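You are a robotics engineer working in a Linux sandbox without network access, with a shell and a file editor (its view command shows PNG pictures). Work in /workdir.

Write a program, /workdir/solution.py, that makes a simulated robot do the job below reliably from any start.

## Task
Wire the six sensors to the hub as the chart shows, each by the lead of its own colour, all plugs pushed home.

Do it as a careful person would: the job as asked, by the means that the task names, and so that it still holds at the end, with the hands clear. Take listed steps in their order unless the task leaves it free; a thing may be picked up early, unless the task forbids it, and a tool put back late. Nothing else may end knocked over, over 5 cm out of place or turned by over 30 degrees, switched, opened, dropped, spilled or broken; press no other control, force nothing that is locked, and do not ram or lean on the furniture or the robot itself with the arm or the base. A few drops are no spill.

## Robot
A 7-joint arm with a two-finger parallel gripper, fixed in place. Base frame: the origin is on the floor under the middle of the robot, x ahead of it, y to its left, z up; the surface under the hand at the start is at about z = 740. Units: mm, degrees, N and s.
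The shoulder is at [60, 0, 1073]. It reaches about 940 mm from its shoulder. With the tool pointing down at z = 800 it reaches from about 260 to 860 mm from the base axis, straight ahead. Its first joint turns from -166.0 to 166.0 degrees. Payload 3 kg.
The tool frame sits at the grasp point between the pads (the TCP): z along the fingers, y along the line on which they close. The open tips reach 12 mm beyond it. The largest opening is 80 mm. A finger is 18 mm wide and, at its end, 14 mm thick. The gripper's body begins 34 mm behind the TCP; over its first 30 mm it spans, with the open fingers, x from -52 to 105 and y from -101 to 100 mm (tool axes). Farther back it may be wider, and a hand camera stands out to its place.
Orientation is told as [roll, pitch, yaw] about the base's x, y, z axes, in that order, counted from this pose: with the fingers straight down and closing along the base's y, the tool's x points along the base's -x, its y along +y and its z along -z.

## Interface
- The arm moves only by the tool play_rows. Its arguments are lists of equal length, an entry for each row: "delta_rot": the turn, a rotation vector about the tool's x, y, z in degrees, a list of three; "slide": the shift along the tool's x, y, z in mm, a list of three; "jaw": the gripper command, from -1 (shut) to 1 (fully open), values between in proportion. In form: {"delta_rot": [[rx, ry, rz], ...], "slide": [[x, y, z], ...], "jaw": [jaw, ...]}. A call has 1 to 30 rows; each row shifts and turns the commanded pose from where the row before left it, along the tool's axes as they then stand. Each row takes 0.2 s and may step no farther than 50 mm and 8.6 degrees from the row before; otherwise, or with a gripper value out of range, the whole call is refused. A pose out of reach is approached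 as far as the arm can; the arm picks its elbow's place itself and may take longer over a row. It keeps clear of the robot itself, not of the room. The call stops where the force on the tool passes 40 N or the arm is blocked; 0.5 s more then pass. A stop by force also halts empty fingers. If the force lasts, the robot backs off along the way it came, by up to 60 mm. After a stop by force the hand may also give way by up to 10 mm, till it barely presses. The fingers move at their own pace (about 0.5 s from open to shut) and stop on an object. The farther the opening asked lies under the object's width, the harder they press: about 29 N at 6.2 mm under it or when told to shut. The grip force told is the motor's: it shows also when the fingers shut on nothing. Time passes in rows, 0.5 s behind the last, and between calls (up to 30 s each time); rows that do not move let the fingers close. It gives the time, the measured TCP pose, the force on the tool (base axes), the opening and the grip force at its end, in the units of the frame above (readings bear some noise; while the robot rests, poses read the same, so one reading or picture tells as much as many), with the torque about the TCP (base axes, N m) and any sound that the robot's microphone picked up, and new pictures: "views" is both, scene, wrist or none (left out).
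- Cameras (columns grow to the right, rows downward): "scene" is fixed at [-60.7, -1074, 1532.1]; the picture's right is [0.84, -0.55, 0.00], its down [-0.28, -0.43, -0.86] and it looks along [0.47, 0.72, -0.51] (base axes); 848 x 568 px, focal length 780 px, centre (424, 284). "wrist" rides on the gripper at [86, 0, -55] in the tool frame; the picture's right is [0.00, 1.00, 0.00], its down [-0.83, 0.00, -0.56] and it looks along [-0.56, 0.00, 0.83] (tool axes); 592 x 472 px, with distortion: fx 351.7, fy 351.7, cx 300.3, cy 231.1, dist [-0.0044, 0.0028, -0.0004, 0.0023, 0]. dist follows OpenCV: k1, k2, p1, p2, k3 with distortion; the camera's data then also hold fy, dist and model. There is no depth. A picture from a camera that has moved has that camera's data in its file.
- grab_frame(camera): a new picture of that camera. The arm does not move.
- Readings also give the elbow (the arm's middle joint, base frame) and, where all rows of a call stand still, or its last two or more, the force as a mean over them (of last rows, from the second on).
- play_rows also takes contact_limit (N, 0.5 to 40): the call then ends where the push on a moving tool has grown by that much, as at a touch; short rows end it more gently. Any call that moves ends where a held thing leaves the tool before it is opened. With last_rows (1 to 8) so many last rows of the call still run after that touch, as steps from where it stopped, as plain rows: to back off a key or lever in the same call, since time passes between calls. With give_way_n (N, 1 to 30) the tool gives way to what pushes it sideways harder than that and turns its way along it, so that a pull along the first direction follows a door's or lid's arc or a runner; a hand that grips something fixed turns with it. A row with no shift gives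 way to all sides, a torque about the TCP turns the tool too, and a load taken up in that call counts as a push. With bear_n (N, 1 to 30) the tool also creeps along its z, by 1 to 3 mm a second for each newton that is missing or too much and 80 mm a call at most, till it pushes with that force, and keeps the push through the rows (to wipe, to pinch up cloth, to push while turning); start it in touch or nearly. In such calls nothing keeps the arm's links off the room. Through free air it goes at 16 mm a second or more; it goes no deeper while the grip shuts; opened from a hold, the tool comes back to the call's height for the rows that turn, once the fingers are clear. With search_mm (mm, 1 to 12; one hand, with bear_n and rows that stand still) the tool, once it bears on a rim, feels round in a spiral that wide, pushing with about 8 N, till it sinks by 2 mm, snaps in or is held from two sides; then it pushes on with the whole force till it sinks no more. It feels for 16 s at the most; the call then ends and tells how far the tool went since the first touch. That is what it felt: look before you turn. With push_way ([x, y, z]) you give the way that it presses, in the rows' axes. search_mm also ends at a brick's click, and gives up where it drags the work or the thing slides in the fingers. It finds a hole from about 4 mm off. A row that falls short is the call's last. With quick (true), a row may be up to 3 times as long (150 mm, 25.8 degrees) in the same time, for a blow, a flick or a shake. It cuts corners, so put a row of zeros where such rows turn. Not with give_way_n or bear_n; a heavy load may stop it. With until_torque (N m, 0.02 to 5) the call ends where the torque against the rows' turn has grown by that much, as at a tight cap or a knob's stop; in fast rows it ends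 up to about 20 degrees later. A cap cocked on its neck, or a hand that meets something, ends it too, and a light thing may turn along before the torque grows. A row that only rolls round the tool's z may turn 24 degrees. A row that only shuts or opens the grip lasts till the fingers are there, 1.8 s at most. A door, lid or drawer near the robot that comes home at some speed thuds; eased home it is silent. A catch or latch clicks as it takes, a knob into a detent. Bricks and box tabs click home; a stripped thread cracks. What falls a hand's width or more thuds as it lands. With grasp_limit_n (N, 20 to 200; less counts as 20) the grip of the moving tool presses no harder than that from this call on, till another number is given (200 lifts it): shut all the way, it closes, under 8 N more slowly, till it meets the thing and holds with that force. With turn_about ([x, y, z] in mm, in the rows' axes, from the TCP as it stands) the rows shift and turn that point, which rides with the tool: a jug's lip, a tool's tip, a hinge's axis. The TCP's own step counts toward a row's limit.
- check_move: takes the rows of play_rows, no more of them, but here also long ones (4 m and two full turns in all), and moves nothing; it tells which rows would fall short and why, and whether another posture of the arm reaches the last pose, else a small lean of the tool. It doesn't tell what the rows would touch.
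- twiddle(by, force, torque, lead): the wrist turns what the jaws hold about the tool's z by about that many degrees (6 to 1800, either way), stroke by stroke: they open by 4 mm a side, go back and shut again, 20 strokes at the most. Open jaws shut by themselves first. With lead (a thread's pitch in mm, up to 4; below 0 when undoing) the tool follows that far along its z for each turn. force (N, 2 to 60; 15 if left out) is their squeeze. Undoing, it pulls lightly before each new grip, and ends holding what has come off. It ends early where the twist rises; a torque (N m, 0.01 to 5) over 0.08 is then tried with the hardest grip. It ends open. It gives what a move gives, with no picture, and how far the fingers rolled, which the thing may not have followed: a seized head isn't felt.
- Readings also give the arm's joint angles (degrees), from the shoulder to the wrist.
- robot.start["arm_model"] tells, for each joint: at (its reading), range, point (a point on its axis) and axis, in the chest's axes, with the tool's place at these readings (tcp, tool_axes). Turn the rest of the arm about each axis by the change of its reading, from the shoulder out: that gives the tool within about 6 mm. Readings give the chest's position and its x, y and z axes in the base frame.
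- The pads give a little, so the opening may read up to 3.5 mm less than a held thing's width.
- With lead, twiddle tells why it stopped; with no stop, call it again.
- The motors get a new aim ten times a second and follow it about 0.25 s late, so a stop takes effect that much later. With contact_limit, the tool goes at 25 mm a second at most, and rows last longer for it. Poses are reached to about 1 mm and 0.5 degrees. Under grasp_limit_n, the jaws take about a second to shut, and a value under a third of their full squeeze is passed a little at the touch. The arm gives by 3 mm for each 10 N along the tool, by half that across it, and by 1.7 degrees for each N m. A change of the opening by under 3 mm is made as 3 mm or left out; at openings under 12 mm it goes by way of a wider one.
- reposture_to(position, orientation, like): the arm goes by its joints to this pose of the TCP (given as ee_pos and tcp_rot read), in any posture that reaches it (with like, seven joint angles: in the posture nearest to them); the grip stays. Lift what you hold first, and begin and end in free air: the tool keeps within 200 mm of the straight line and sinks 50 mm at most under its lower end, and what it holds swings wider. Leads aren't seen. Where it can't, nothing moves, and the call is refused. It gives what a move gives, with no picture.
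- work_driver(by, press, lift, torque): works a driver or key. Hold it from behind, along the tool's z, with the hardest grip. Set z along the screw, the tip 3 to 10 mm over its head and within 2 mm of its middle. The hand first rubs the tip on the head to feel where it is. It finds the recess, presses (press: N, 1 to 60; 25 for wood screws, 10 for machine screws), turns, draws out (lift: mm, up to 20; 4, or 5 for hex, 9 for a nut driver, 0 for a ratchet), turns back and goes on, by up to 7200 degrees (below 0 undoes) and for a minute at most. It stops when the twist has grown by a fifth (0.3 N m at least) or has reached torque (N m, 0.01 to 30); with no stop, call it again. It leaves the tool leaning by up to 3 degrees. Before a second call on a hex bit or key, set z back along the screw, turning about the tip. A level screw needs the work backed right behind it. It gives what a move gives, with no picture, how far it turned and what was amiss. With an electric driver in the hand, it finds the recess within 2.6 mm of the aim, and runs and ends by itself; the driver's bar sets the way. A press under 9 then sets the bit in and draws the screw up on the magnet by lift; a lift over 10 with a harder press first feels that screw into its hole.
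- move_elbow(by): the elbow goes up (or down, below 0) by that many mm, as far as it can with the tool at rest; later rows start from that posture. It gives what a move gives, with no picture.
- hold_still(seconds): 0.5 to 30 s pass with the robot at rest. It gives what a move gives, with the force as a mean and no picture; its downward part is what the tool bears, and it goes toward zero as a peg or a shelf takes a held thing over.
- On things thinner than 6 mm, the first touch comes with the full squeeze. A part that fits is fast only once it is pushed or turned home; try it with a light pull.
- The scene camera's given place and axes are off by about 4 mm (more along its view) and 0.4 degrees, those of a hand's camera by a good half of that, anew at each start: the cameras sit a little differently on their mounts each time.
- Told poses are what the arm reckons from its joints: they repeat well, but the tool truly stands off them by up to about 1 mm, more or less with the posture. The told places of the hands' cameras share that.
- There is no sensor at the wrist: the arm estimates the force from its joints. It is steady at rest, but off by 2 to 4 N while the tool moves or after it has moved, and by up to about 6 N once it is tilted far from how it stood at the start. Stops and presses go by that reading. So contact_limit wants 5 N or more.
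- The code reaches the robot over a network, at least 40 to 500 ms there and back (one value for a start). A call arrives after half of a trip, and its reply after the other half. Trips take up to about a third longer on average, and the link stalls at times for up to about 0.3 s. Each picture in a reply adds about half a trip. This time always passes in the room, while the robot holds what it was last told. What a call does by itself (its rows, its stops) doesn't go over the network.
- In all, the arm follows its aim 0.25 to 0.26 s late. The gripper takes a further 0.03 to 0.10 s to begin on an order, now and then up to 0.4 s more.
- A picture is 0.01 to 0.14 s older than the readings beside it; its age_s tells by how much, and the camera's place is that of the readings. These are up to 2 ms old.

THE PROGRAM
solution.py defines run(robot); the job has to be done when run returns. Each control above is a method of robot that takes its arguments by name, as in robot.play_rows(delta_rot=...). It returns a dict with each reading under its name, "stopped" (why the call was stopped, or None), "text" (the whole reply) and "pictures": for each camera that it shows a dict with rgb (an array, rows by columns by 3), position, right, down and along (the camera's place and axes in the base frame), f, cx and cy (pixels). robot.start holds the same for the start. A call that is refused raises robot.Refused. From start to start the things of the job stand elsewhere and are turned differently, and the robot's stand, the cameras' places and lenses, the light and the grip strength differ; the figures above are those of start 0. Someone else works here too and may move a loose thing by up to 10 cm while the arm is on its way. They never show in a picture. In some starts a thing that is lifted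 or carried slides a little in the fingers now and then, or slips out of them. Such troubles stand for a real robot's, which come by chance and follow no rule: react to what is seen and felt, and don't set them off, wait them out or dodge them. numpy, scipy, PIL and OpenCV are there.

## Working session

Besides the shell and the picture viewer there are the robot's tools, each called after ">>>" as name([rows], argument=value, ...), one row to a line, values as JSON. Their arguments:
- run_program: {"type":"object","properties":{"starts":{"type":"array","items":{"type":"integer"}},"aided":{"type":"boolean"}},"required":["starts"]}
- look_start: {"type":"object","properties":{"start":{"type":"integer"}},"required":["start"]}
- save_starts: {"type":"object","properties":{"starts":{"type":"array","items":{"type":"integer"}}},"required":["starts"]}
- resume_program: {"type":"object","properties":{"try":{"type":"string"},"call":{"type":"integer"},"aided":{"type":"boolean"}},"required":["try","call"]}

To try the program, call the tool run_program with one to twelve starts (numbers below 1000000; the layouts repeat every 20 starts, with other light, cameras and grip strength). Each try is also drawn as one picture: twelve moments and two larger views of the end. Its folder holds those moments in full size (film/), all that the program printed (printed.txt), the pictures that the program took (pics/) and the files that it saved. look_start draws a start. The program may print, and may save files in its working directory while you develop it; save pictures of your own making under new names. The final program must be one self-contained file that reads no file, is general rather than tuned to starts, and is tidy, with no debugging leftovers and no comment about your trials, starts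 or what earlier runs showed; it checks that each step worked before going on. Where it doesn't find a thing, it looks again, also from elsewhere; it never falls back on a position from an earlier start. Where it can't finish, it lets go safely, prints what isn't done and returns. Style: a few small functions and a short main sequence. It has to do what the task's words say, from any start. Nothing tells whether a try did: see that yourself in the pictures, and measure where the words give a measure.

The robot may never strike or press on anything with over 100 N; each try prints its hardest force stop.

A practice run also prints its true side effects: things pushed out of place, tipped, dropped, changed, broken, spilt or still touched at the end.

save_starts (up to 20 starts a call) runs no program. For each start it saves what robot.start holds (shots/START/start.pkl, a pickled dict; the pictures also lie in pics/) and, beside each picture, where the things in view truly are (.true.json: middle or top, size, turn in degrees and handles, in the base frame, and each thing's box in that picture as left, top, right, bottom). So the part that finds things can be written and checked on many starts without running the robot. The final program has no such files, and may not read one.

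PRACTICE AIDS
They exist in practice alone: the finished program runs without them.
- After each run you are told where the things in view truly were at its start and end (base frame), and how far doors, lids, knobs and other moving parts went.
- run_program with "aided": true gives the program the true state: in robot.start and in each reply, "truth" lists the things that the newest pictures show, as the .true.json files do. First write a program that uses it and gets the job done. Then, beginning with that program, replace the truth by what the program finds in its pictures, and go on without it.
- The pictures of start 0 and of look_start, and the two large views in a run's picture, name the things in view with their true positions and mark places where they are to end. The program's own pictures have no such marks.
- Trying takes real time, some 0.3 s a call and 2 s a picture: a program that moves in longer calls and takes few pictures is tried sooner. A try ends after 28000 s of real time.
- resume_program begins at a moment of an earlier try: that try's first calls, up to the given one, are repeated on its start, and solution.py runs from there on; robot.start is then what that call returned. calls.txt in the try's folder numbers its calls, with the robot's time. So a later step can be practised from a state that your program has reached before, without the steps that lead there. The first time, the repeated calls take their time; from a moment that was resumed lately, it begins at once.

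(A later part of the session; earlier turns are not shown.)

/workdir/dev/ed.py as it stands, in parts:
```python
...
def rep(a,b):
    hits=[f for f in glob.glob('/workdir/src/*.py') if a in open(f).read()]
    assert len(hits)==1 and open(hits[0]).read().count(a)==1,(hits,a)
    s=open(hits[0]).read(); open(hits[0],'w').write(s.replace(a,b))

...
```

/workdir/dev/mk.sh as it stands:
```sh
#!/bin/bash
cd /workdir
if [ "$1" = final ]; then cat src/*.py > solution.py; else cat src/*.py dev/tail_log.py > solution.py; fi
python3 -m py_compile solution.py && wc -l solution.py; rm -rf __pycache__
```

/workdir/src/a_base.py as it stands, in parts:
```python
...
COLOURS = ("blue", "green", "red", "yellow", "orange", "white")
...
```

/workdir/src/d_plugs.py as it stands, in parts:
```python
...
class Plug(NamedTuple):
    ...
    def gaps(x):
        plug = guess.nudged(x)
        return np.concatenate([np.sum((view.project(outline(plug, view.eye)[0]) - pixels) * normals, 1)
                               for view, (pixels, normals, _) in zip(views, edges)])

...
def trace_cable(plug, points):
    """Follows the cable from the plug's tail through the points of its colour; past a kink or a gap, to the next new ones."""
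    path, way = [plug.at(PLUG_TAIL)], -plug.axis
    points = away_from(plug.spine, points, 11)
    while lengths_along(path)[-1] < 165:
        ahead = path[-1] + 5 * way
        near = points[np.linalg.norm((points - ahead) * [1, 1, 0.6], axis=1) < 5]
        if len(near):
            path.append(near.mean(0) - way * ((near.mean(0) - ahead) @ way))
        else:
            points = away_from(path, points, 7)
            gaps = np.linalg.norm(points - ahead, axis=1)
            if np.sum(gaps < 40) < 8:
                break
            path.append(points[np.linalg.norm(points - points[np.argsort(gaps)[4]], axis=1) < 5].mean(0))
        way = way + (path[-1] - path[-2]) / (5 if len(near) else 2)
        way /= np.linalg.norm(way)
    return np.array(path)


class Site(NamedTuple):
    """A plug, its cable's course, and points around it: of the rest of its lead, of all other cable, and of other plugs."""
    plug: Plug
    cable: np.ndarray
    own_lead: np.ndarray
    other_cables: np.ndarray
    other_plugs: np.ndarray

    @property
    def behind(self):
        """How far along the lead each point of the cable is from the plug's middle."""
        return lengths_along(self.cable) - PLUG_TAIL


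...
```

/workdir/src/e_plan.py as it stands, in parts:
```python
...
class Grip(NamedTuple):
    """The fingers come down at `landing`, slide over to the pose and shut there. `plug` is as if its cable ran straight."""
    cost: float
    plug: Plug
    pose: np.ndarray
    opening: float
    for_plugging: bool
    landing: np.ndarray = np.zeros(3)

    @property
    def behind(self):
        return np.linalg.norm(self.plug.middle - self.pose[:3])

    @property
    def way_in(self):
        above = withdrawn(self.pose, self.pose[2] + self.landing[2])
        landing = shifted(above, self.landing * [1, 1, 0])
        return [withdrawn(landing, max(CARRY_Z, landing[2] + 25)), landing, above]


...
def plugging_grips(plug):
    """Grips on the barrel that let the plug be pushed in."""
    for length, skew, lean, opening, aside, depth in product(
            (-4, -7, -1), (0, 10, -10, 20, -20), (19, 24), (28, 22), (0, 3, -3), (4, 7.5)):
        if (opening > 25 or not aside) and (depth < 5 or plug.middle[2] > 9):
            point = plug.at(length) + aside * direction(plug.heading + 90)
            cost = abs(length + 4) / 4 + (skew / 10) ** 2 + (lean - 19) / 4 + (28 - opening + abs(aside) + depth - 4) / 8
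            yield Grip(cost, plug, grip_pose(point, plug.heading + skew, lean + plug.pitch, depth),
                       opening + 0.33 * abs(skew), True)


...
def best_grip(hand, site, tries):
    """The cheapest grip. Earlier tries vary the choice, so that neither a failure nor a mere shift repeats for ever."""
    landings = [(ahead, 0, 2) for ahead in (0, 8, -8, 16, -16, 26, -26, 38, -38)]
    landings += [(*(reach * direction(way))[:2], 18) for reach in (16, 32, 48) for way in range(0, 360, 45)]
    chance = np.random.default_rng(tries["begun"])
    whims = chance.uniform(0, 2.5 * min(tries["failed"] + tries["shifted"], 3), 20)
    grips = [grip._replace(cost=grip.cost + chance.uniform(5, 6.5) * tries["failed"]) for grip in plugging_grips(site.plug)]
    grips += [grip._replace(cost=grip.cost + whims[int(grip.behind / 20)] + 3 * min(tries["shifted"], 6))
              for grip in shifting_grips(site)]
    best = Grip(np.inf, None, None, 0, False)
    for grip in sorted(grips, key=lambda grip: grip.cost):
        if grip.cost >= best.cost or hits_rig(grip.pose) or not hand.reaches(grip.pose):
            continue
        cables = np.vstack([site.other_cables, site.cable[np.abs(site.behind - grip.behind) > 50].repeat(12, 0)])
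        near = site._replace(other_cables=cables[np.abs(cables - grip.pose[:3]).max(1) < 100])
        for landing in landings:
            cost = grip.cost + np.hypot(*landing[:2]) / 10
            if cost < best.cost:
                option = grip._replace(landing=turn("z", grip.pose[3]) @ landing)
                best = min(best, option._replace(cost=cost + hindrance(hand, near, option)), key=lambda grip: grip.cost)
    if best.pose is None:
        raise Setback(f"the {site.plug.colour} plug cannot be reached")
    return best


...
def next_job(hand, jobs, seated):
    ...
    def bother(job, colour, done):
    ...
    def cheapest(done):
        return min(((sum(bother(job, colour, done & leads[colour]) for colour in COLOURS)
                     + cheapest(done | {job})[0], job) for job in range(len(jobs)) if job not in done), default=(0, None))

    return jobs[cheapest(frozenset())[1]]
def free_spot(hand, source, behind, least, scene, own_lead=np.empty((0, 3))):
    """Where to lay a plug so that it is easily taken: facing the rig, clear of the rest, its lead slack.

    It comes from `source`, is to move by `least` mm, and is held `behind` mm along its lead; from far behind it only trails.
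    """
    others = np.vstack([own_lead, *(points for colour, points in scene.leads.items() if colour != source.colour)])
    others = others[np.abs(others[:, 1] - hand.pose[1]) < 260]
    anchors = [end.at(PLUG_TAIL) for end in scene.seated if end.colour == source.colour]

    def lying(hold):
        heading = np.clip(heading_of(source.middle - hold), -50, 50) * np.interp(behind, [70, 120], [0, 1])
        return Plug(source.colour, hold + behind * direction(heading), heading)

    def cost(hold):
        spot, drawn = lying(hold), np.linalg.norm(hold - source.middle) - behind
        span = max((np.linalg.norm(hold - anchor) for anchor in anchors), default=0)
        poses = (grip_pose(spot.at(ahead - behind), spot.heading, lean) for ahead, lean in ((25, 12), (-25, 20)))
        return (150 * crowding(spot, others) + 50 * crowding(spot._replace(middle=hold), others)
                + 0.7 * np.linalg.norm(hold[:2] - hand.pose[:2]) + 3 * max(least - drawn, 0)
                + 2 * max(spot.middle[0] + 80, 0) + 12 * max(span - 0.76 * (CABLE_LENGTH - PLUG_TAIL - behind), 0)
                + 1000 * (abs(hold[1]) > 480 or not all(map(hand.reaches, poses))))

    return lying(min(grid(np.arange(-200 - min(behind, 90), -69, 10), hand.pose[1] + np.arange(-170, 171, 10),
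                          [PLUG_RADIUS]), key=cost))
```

```bash
cd /workdir && sed -n 970,1290p solution.py; cat dev/ed.py dev/sum.sh; cat dev/tail_log.py
```

```text
# ---------------------------------------------------------------- handling

def take(hand, plug, grip):
    """Takes hold, lifts, and tells where the plug should then be."""
    hover, landing, above = grip.way_in
    view = hand.look(withdrawn(hover, hover[2] + 25), hover, opening=grip.opening)
    if gainsaid(view, plug):
        raise Setback(f"the {plug.colour} plug has moved")
    goals = [withdrawn(landing, landing[2] + 4), landing, above, withdrawn(grip.pose, grip.pose[2] + 2), grip.pose]
    hand.move(*goals, step=[5, 2.2, 4, 3, 0.6], contact_limit=9, may_stop=True)
    if np.linalg.norm((hand.measured() - grip.pose)[:3]) > 4.5:
        raise Setback(f"the fingers met something beside the {plug.colour} plug")
    hand.set_opening(0.0)
    if not (hand.holds_barrel if grip.for_plugging else 1.5 < hand.width < (4.7 if grip.behind > 35 else 17)):
        hand.set_opening(grip.opening)
        raise Setback(f"the {plug.colour} plug was not caught squarely")
    start = hand.measured()
    hand.move(above, landing, hover, step=[5, 8, 15])
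    return grip.plug.squared(start).carried(start, hand.measured())


def lay_down(hand, plug, spot):
    """Lays the held plug at the spot, drawing it back a little so that it lies straight; short of it if the lead snags."""
    now = hand.measured()
    heading = np.clip(now[3] + wrap(spot.heading - plug.heading), -110, 110)
    position = spot.middle + turn("z", spot.heading - plug.heading) @ (now[:3] - plug.middle)
    pose = np.r_[position[:2], fingertip_drop(now[4]) + 5, heading, min(now[4], 24), 0]
    while hits_rig(shifted(pose, [20, 0, 0])):
        pose[0] -= 5
    ahead, pose = hand.within_reach(shifted(pose, 15 * spot.axis + [0, 0, 2])), hand.within_reach(pose)
    lifted = withdrawn(hand.pose, max(CARRY_Z, now[2]))
    if not hand.move(lifted, withdrawn(ahead, CARRY_Z), step=5, contact_limit=6, may_stop=True):
        ahead = pose = withdrawn(0.7 * hand.pose + 0.3 * lifted, pose[2])
        while hits_rig(pose):
            pose[0] -= 5
    hand.move(ahead, pose, step=5, contact_limit=8, may_stop=True)
    let_go(hand)


def let_go(hand):
    """Opens the fingers and lifts them out toward the rig, so that any loop of cable round them goes slack."""
    hand.set_opening(max(hand.opening, RELEASE_OPENING))
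    if hand.pose[2] < CLEAR_Z:
        free = withdrawn(hand.pose, hand.pose[2] + 22)
        high = withdrawn(free, max(CLEAR_Z, free[2]))
        high[0] += np.clip(-70 - high[0], 0, 90)
        hand.move(free, hand.within_reach(high), step=12, may_stop=True)


def aim(hand, plug, pose, y):
    """The pose that seats a plug held at `pose`, rolled about the plug as far as the arm's reach demands."""
    x, aside, z = plug.axis @ axes_of(pose)
    level = axes_of([0, 0, 0, -np.degrees(np.arcsin(aside)), np.degrees(np.arctan2(z, -x)), 0])
    seat = (plug.at(PLUG_SEAT) - pose[:3]) @ axes_of(pose)
    outward = np.sign(hand.from_shoulder(np.array([0, y, 0]))[1])
    for roll in range(0, 33, 2):
        axes = turn("x", outward * roll) @ level
        home = pose_of([0, y, SOCKET_Z] - axes @ seat, axes)
        if hand.reaches(shifted(home, [7, 0, 0])):
            break
    return home


def plug_in_fingers(hand, view, expected):
    """Where the held plug sits now, by the two ends of its barrel; it may have slid or swung between the pads."""
    if not hand.holds_barrel:
        raise Setback(f"the {expected.colour} plug has slipped")
    lefts, ups = np.arange(-2.4, 2.5, 0.3), np.arange(-12, 16, 0.2)
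    rear, front = (scores.reshape(len(lefts), -1) for scores in barrel_ends(view, expected, grid([0], lefts, ups)))
    left, rear_up, front_up = np.meshgrid(lefts, ups, ups, indexing="ij")
    slope = (front_up - rear_up) / (BARREL_FRONT - BARREL_REAR)
    up, pitch = rear_up - slope * BARREL_REAR, np.degrees(slope)
    surprise = np.abs(rear_up + front_up) / 60 + np.abs(pitch) / 150 + 0.4 * np.tanh(((up + slope * PLUG_TIP) / 5) ** 2)
    sight = (view.eye - expected.middle) @ expected.frame
    end_on = np.degrees(np.arctan2(sight[2] - up, -sight[0])) + pitch < 8.5
    scores = rear[:, :, None] + front[:, None, :] * ~end_on - surprise
    best = np.unravel_index(scores.argmax(), scores.shape)
    if scores[best] < 0.6:
        return expected
    return expected.nudged(np.array([0, left[best], up[best], 0, pitch[best]]))._replace(quality=scores[best] / 2)


def start_in_hole(hand, home, in_doubt):
    """Eases the pin into its hole, feeling round for that if it meets the rim. Tells where home then is."""
    hand.settle_at(shifted(home, [-16, 0, 0]), step=6)
    unloaded = hand.force[0]
    hand.move(shifted(home, [-5.5, 0, 0]), step=2, rest=2, may_stop=True)
    if unloaded - hand.force[0] < (4.5 if in_doubt else 6.5):
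        return home
    hand.move(shifted(home, [-10.5, 0, 0]), step=2, may_stop=True)
    hand.move(rest=3, bear_n=16, search_mm=6, push_way=axes_of(home)[0].tolist(), may_stop=True)
    return shifted(home, (hand.measured() - home)[:3] * [0, 1, 0.6])


def press(hand, home, force):
    """Pushes the held plug past the pose at which it should be home, till it clicks or bears this force."""
    x = home[0] + 2 + force / 3.5
    for _ in range(3):
        pushed = hand.move(np.r_[hand.pose[0], home[1:]], np.r_[min(x, FINGERS_NEAREST), home[1:]],
                           step=1.8, rest=1, contact_limit=force + 9, may_stop=True)
        if not pushed or hand.clicked or -hand.force[0] > force - 3:
            break
        x += 1 + (force + hand.force[0]) / 3.5
    hand.move(np.r_[hand.measured()[0] - 0.3, hand.pose[1:]], step=4, may_stop=True)


def plug_in(hand, plug, y):
    """Carries the held plug to its socket, pushes it in till it clicks, and lets go."""
    held_at = hand.measured()
    ready = shifted(aim(hand, plug, held_at, y), [-30, 0, 0])
    hand.move(withdrawn(hand.pose, CARRY_Z + 5), shifted(ready, [-10, 0, CARRY_Z + 5 - ready[2]]), step=25)
    for attempt in range(3):
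        view = hand.look(ready, step=12)
        plug = plug_in_fingers(hand, view, plug.carried(held_at, hand.measured()))
        held_at = hand.measured()
        home = aim(hand, plug, held_at, y)
        if not 9 < home[4] < 36 or home[0] > -17 or abs(home[2] - SOCKET_Z) > 12:
            raise Setback(f"the {plug.colour} plug sits askew in the fingers")
        home = start_in_hole(hand, home, attempt > 0)
        press(hand, home, 24 if attempt else 19)
        if hand.clicked:
            return let_go(hand)
        ready = shifted(home, [-30, 0, 0])
        hand.move(shifted(home, [-16, 0, 0]), step=3, may_stop=True)
    raise Setback(f"the {plug.colour} plug did not click home")


def take_seated(hand, plug):
    """Takes hold of a plug in its socket, and tells the pose at which it is home."""
    home = aim(hand, plug, grip_pose(plug.at(-4), 0, 19), plug.middle[1])
    pose = shifted(home, [plug.middle[0] + PLUG_SEAT, 0, 0])
    hand.move(withdrawn(pose, CLEAR_Z), withdrawn(pose, CARRY_Z), opening=RELEASE_OPENING + 2)
    if hand.move(pose, step=4, contact_limit=8, may_stop=True):
        hand.set_opening(0.0)
    if not hand.holds_barrel:
        let_go(hand)
        raise Setback(f"the seated {plug.colour} plug could not be gripped")
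    return home


def unplug(hand, plug):
    """Draws a plug out of its socket, and tells where it then is."""
    take_seated(hand, plug)
    start = hand.measured()
    hand.move(shifted(hand.pose, [-25, 0, 0]), step=3)
    return plug.carried(start, hand.measured())


def lay_out_afresh(hand, plug, other_y, scene):
    """Unplugs a plug and lifts it till its lead hangs free. Lays the other end down toward `other_y` and plugs in again."""
    def holding(*places):
        return [hand.within_reach(np.array([*place, 0, 10, 0])) for place in places]

    y, plug = plug.middle[1], unplug(hand, plug)
    start = hand.measured()
    hand.move(*holding((-170, y, 180), (-190, y, 400), (-150, y + np.copysign(130, other_y - y), 560)), step=12)
    x, aside, _ = free_spot(hand, plug, 0, 170, scene, plug.at(np.arange(-250, 0, 10))).middle
    hand.move(*holding((x + 90, aside, 500), (x + 90, aside, 420)), step=10, rest=8)
    hand.move(*holding((x - 60, aside, 250), (-200, y, 140)), step=12)
    plug_in(hand, plug.carried(start, hand.measured()), y)


def recover(hand, colour, scene):
    """After a setback: lays down whatever is still held and lifts the hand clear."""
    if hand.opening == 0 and hand.width > 1.5:
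        now = hand.measured()
        plug = Plug(colour, now[:3] + 8 * direction(now[3]), now[3])
        try:
            return lay_down(hand, plug, free_spot(hand, plug, 8, 0, scene))
        except Setback as setback:
            print(f"While laying down the {colour} plug: {setback}.")
    let_go(hand)


# ---------------------------------------------------------------- the job

class Scene(NamedTuple):
    """The loose plugs, each with the socket that it is for; the seated plugs; and points of each colour's lead."""
    jobs: list
    seated: list
    leads: dict


def survey(hand, wiring, seated, variant):
    """Looks the bench over from three places, which differ with the variant."""
    back, height, aside = ((290, 330, 0), (230, 300, 70), (370, 340, -70), (160, 210, 0), (190, 190, 140),
                           (130, 230, -140))[variant % 6]
    stands = np.array([-280, 0, 280]) * (1 if hand.pose[1] < 0 else -1) + aside
    views = [hand.look_at((0, y), back, height) for y in stands]
    scene = Scene([], list(seated.values()), {})
    for plug in scene.seated:
        blank_out(views, plug)
    for colour in COLOURS:
        points = np.vstack([view.place(np.argwhere(view.masks[colour])[::7, ::-1], 5) for view in views])
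        scene.leads[colour] = points[points[:, 0] < -10]
        sockets = [y for y in wiring if wiring[y] == colour and y not in seated]
        plugs = loose_plugs(views, colour)[:len(sockets)] if sockets else []
        rows, columns = linear_sum_assignment(np.subtract.outer([plug.at(-150)[1] for plug in plugs], sockets) ** 2)
        scene.jobs.extend((plugs[row], sockets[column]) for row, column in zip(rows, columns))
    return scene


def handle(hand, guess, y, twin, scene, tries):
    """Plugs a loose plug in at y and tells so; or, where it cannot be gripped for that, lays it somewhere better.

    A plug that stays hidden or hemmed in is freed by way of its `twin`, the seated plug at the other end of its lead.
    """
    if twin and tries["failed"] % 3 == 2:
        return lay_out_afresh(hand, twin, y, scene)
    if not guess:
        raise Setback("no loose plug is in sight")
    site = inspect(hand, guess, scene.seated, tries["failed"])
    grip = best_grip(hand, site, tries)
    if grip.for_plugging:
        plug_in(hand, take(hand, site.plug, grip), y)
        return True
    tries["shifted"] += 1
    if twin and tries["shifted"] % 4 == 0:
        return lay_out_afresh(hand, twin, y, scene)
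    plug, least = take(hand, site.plug, grip), 45 + 25 * ((tries["shifted"] - 1) % 3)
    return lay_down(hand, plug, free_spot(hand, site.plug, grip.behind, least, scene, site.own_lead))


def do_next_job(hand, scene, wiring, seated, tries):
    if hand.popped:
        raise Setback("a plug has popped out")
    if scene.jobs:
        rounds = min(tries[y]["begun"] // 4 for _, y in scene.jobs)
        guess, y = next_job(hand, [job for job in scene.jobs if tries[job[1]]["begun"] // 4 == rounds], scene.seated)
    else:
        guess, y = None, min(wiring.keys() - seated.keys(), key=lambda y: tries[y]["failed"])
    twin = next((seated_plug(wiring[y], end) for end in seated if wiring[end] == wiring[y]), None)
    tries[y]["begun"] += 1
    try:
        if handle(hand, guess, y, twin, scene, tries[y]):
            seated[y] = seated_plug(wiring[y], y)
        tries[y]["failed"] = 0
    except Setback:
        tries[y]["failed"] += 1
        recover(hand, wiring[y], scene)
        raise


def seated_plugs(hand, wiring, variant):
    """Looks closely at every socket and gives the plugs that are in them."""
    back, aside = ((94, 0), (100, 20), (110, -20))[variant % 3]
    places, seated = sorted(wiring, reverse=bool(hand.pose[1] > 0)), {}
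    for pair in zip(places[::2], places[1::2]):
        view = hand.look_at((0, np.mean(pair) + aside), back, 175)
        for y in pair:
            fits = [fit_plug([view], seated_plug(wiring[y], y, proud), [8, 1.5, 0.3, 3, 1]) for proud in (0, 6)]
            plug = max(fits, key=lambda fit: fit.quality)
            if plug.quality > 0.6:
                seated[y] = plug
    return seated


def push_proud_plugs(hand, seated, tries):
    """Pushes in the plugs that stand out from the rest, or plugs them in anew. Tells whether there were any."""
    level = np.median([-PLUG_SEAT] * 3 + [plug.middle[0] for plug in seated.values()])
    proud = {y: by for y, plug in seated.items() if (by := level - plug.middle[0]) > 0.9 + 0.3 * tries[y]["pushed"]}
    for y, by in proud.items():
        tries[y]["pushed"] += 1
        plug = seated_plug(seated[y].colour, y, by)
        try:
            if by > (5 if tries[y]["pushed"] % 2 else 2.2):
                plug_in(hand, unplug(hand, plug), y)
            else:
                press(hand, take_seated(hand, plug), 19)
                let_go(hand)
        except Setback:
            recover(hand, plug.colour, Scene([], list(seated.values()), {}))
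            raise
    return bool(proud)


def wire_up(hand, wiring, seated):
    """Goes on till every plug is seen to be home. Keeps `seated` up to date."""
    tries, setbacks = {y: Counter() for y in wiring}, 0
    for _ in range(80):
        try:
            if setbacks or hand.popped or len(seated) == len(wiring):
                found = seated_plugs(hand, wiring, setbacks)
                seated.clear()
                seated.update(found)
                if not push_proud_plugs(hand, seated, tries) and len(seated) == len(wiring):
                    return
            hand.popped = False
            if len(seated) < len(wiring):
                do_next_job(hand, survey(hand, wiring, seated, setbacks), wiring, seated, tries)
            setbacks = 0
        except Setback as setback:
            setbacks += 1
            if setbacks > 18:
                raise
            print(f"Trying again: {setback}.")
    raise Setback("the plugs could not all be got home")


def run(robot):
    hand, wiring, seated = Hand(robot), {}, {}
    try:
        find_rig(hand)
        for colour, port in read_chart(hand).items():
            wiring[SENSOR_Y[colour]] = wiring[PORT_Y[port]] = colour
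        wire_up(hand, wiring, seated)
        print("All six sensors are wired.")
    except Setback as setback:
        print(f"The wiring is not finished: {setback}.")
        for y in sorted(wiring.keys() - seated.keys()):
            print(f"The {wiring[y]} lead is not plugged into {'the hub' if y in PORT_Y.values() else 'its sensor'}.")
    let_go(hand)
    hand.move(hand.within_reach(withdrawn(hand.pose, 250)), may_stop=True)
import glob
def rep(a,b):
    hits=[f for f in glob.glob('/workdir/src/*.py') if a in open(f).read()]
    assert len(hits)==1 and open(hits[0]).read().count(a)==1,(hits,a)
    s=open(hits[0]).read(); open(hits[0],'w').write(s.replace(a,b))

def between(a,b,new):
    hits=[f for f in glob.glob('/workdir/src/*.py') if a in open(f).read()]
    assert len(hits)==1,(hits,a)
    f=hits[0]; s=open(f).read(); i=s.index(a); j=s.index(b,i) if b else len(s); open(f,'w').write(s[:i]+new+s[j:])
#!/bin/bash
cd /workdir
for d in runs/$1_start*; do echo "${d##*start}: shifts $(grep -c LAID $d/log.txt) search $(grep -c SEARCH $d/log.txt) pops $(grep -o pop $d/log.txt | wc -l) thuds $(grep -o thud $d/log.txt | wc -l) afresh $(grep -c AFRESH $d/log.txt) regrip $(grep -c SEATED-GRIP $d/log.txt) untw $(grep -c UNTWIST $d/log.txt) | $(grep SEATS $d/log.txt | tail -1 | sed -E 's/.*SEATS v[0-9]+ //; s/[a-z]-?[0-9]+://g')"; done


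# ======== development logging
import pickle, time, traceback, functools
np.set_printoptions(precision=1, suppress=True, linewidth=200)
_LOG = open("log.txt", "w"); _S = dict(n=0, hand=None, v=0, truth=None)
def _log(*a):
    print(f"[{_S['n']} t{_S['hand'].reply['t']:.0f}]" if _S['hand'] else '', *a, file=_LOG, flush=True)
def _pl(p):
    return f"{p.colour}{p.middle} h{p.heading:.1f} p{p.pitch:.1f} q{p.quality:.2f}"
def _true(p):
    h = _S['hand']; T = _S['truth'] or []
    c = [((np.array(t['centre']) - h.origin) @ h.frame, t) for t in T if t['name'] == p.colour + ' plug']
    if not c: return ''
    m, t = min(c, key=lambda x: np.linalg.norm(x[0] - p.middle))
    return f" TRUE d{m - p.middle} h{(t.get('yaw', 0) - np.degrees(np.arctan2(h.frame[1, 0], h.frame[0, 0]))) % 180 - 90:.0f} t{t.get('tilt')}"
def _wrap(name, after=None, before=None, owner=None):
    f = getattr(owner, name) if owner else globals().get(name)
    if f is None: return
    def g(*a, **k):
        if before: before(*a, **k)
        t = time.process_time(); r = f(*a, **k)
        _S['dt'] = time.process_time() - t
        if after: after(r, *a, **k)
        return r
    setattr(owner, name, g) if owner else globals().__setitem__(name, g)
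def _played(r, h, path, options):
    _S['n'] += 1; _S['hand'] = h; R = h.reply
    if _S['n'] == 1: _log(R.keys(), time.strftime('%X'))
    if R.get('truth'): _S['truth'] = R['truth']
    if R['stopped'] or R.get('heard') or np.linalg.norm(R['contact_force']) > 7 or 'contact_limit' in options or 'out of reach' in R['text'] or abs(R['joint angles'][4]) > 80 or np.abs(h.measured() - path[-1]).max() > 3.5:
        _log('    play goal', path[-1], 'off', h.measured() - path[-1], 'F', np.array(R['contact_force']) @ h.frame, 'w', h.width, (R['stopped'] or '')[11:75].replace('the force on the tool','F'), R.get('heard') or '', 'elb', round(R['elbow'][2]), 'SHORT' if 'out of reach' in R['text'] else '', R['joint angles'] if abs(R['joint angles'][4]) > 80 or 'out of reach' in R['text'] else '')
def _viewed(r, v, *a, **k):
    v.id = _S['v']; _S['v'] += 1
    d = dict(v.__dict__); d['rgb'] = cv2.imencode('.png', v.rgb)[1]; d['call'] = _S['n']; d['truth'] = _S['truth']
    if _S['hand']: d['pose'] = _S['hand'].measured(); d['origin'] = _S['hand'].origin; d['frame'] = _S['hand'].frame
    pickle.dump(d, _VF); _VF.flush()
_VF = open('views.pkl', 'wb')
_wrap('_play', _played, owner=Hand)
_wrap('__init__', _viewed, owner=View)
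_wrap('find_rig', lambda r, h: _log('rig', h.origin, np.degrees(np.arctan2(h.frame[1, 0], h.frame[0, 0])).round(2), 'mount', h.mount))
_wrap('chart_in', lambda r, v: _log('chart v', v.id, r))
_wrap('survey', lambda r, *a: _log(f"SURVEY v{_S['v']-1} dt{_S['dt']:.1f}", ' '.join(f"{p.colour[0]}{y}({p.middle[0]:.0f},{p.middle[1]:.0f},{p.heading:.0f})" for p, y in r[0])))
_wrap('next_job', lambda r, *a: _log(f"JOB dt{_S['dt']:.1f}", _pl(r[0]), '->', r[1]))
_wrap('site_in', lambda r, vs, *a: _log(f"  site v{vs[0].id} dt{_S['dt']:.1f}", _pl(r.plug), _true(r.plug), len(r.cable), len(r.other_cables), len(r.other_plugs)))
_wrap('best_grip', lambda r, *a: _log(f"  grip dt{_S['dt']:.1f} cost{r.cost:.1f}", r.pose, round(r.opening), r.for_plugging, r.landing))
_wrap('take', lambda r, h, *a: _log(f"  took v{_S['v']-1} w", h.width))
_wrap('plug_in_fingers', lambda r, h, v, e: _log(f"  held v{v.id} dt{_S['dt']:.1f}", _pl(r), 'exp d', e.middle - r.middle, f"h{e.heading:.1f} p{e.pitch:.1f}", _true(r), 'w', h.width))
_wrap('plug_in', lambda r, h, p, y: _log('  HOME', p.colour, y))
_wrap('lay_down', lambda r, h, p, *a: _log('  LAID', p.colour, h.pose))
_wrap('free_spot', lambda r, *a: _log(f"  spot dt{_S['dt']:.1f}", r.middle[:2], round(r.heading)))
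_wrap('seated_plugs', lambda r, *a: _log(f"SEATS v{_S['v']-1}", ' '.join(f"{p.colour[0]}{y}:{-16-p.middle[0]:.1f}" + (f"(q{p.quality:.2f})" if p.quality < .85 else '') for y, p in sorted(r.items()))))
_wrap('start_in_hole', lambda r, h, home, d: r is home or _log('  SEARCH', (r - home)[1:3], (h.measured() - home)[0].round(1)))
_wrap('untwist', lambda r, h: _log('UNTWIST', h.reply['joint angles']), owner=Hand)
_wrap('take_seated', lambda r, h, p, *a: _log('  SEATED-GRIP', p.colour, p.middle[1]))
_wrap('lay_out_afresh', None, lambda h, p, y, *a: _log('AFRESH', p.colour, y))
_print = print
def print(*a, **k):
    if 'file' not in k: _log('>>', *a)
    if 'file' in k or not str(a[0]).startswith('seat'): _print(*a, **k)
_run = run
def run(robot):
    try: _run(robot)
    except Exception: _log(traceback.format_exc()); raise
```

```bash
cd /workdir/dev && cat > e1.py <<'EOF'
from ed import *
rep('''"""Follows the cable from the plug's tail through the points of its colour; past a kink or a gap, to the next new ones."""''',
    '''"""Follows the cable from the plug's tail through the points of its colour, stepping over kinks and gaps."""''')
rep('''"""A plug, its cable's course, and points around it: of the rest of its lead, of all other cable, and of other plugs."""''',
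    '''"""A plug, its cable's course, and nearby points of the rest of its lead, of all other cable and of other plugs."""''')
rep('''    """The fingers come down at `landing`, slide over to the pose and shut there. `plug` is as if its cable ran straight."""''',
    '''    """The fingers come down at `landing`, slide over to the pose and shut. `plug` is as if its cable ran straight."""''')
rep('''            cost = abs(length + 4) / 4 + (skew / 10) ** 2 + (lean - 19) / 4 + (28 - opening + abs(aside) + depth - 4) / 8
''','''            cramped = 28 - opening + abs(aside) + depth - 4
            cost = abs(length + 4) / 4 + (skew / 10) ** 2 + (lean - 19) / 4 + cramped / 8
''')
rep('''    grips = [grip._replace(cost=grip.cost + chance.uniform(5, 6.5) * tries["failed"]) for grip in plugging_grips(site.plug)]
''','''    grips = [grip._replace(cost=grip.cost + chance.uniform(5, 6.5) * tries["failed"])
             for grip in plugging_grips(site.plug)]
''')
rep('''        return min(((sum(bother(job, colour, done & leads[colour]) for colour in COLOURS)
                     + cheapest(done | {job})[0], job) for job in range(len(jobs)) if job not in done), default=(0, None))
''','''        costs = [(sum(bother(job, colour, done & leads[colour]) for colour in COLOURS) + cheapest(done | {job})[0], job)
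                 for job in range(len(jobs)) if job not in done]
        return min(costs, default=(0, None))
''')
rep('''    It comes from `source`, is to move by `least` mm, and is held `behind` mm along its lead; from far behind it only trails.
''','''    It comes from `source`, is to move by `least` mm, and is held `behind` mm along its lead.
    Held from far behind, it only trails after the hand.
''')
rep('''"""Lays the held plug at the spot, drawing it back a little so that it lies straight; short of it if the lead snags."""''',
    '''"""Lays the held plug at the spot, drawing it straight; or short of the spot if the lead snags."""''')
rep('''"""Unplugs a plug and lifts it till its lead hangs free. Lays the other end down toward `other_y` and plugs in again."""''',
    '''"""Unplugs a plug, lifts it till its lead hangs free, lays the other end toward `other_y` and plugs in again."""''')
EOF
python3 e1.py && cd .. && dev/mk.sh && awk 'length>120 {print FILENAME": "FNR": "$0}' src/*.py; df -h /workdir | tail -1; du -sh runs
```

```text
1352 solution.py
/dev/vda        252G   11G   71G  14% /
8.8G	runs
```

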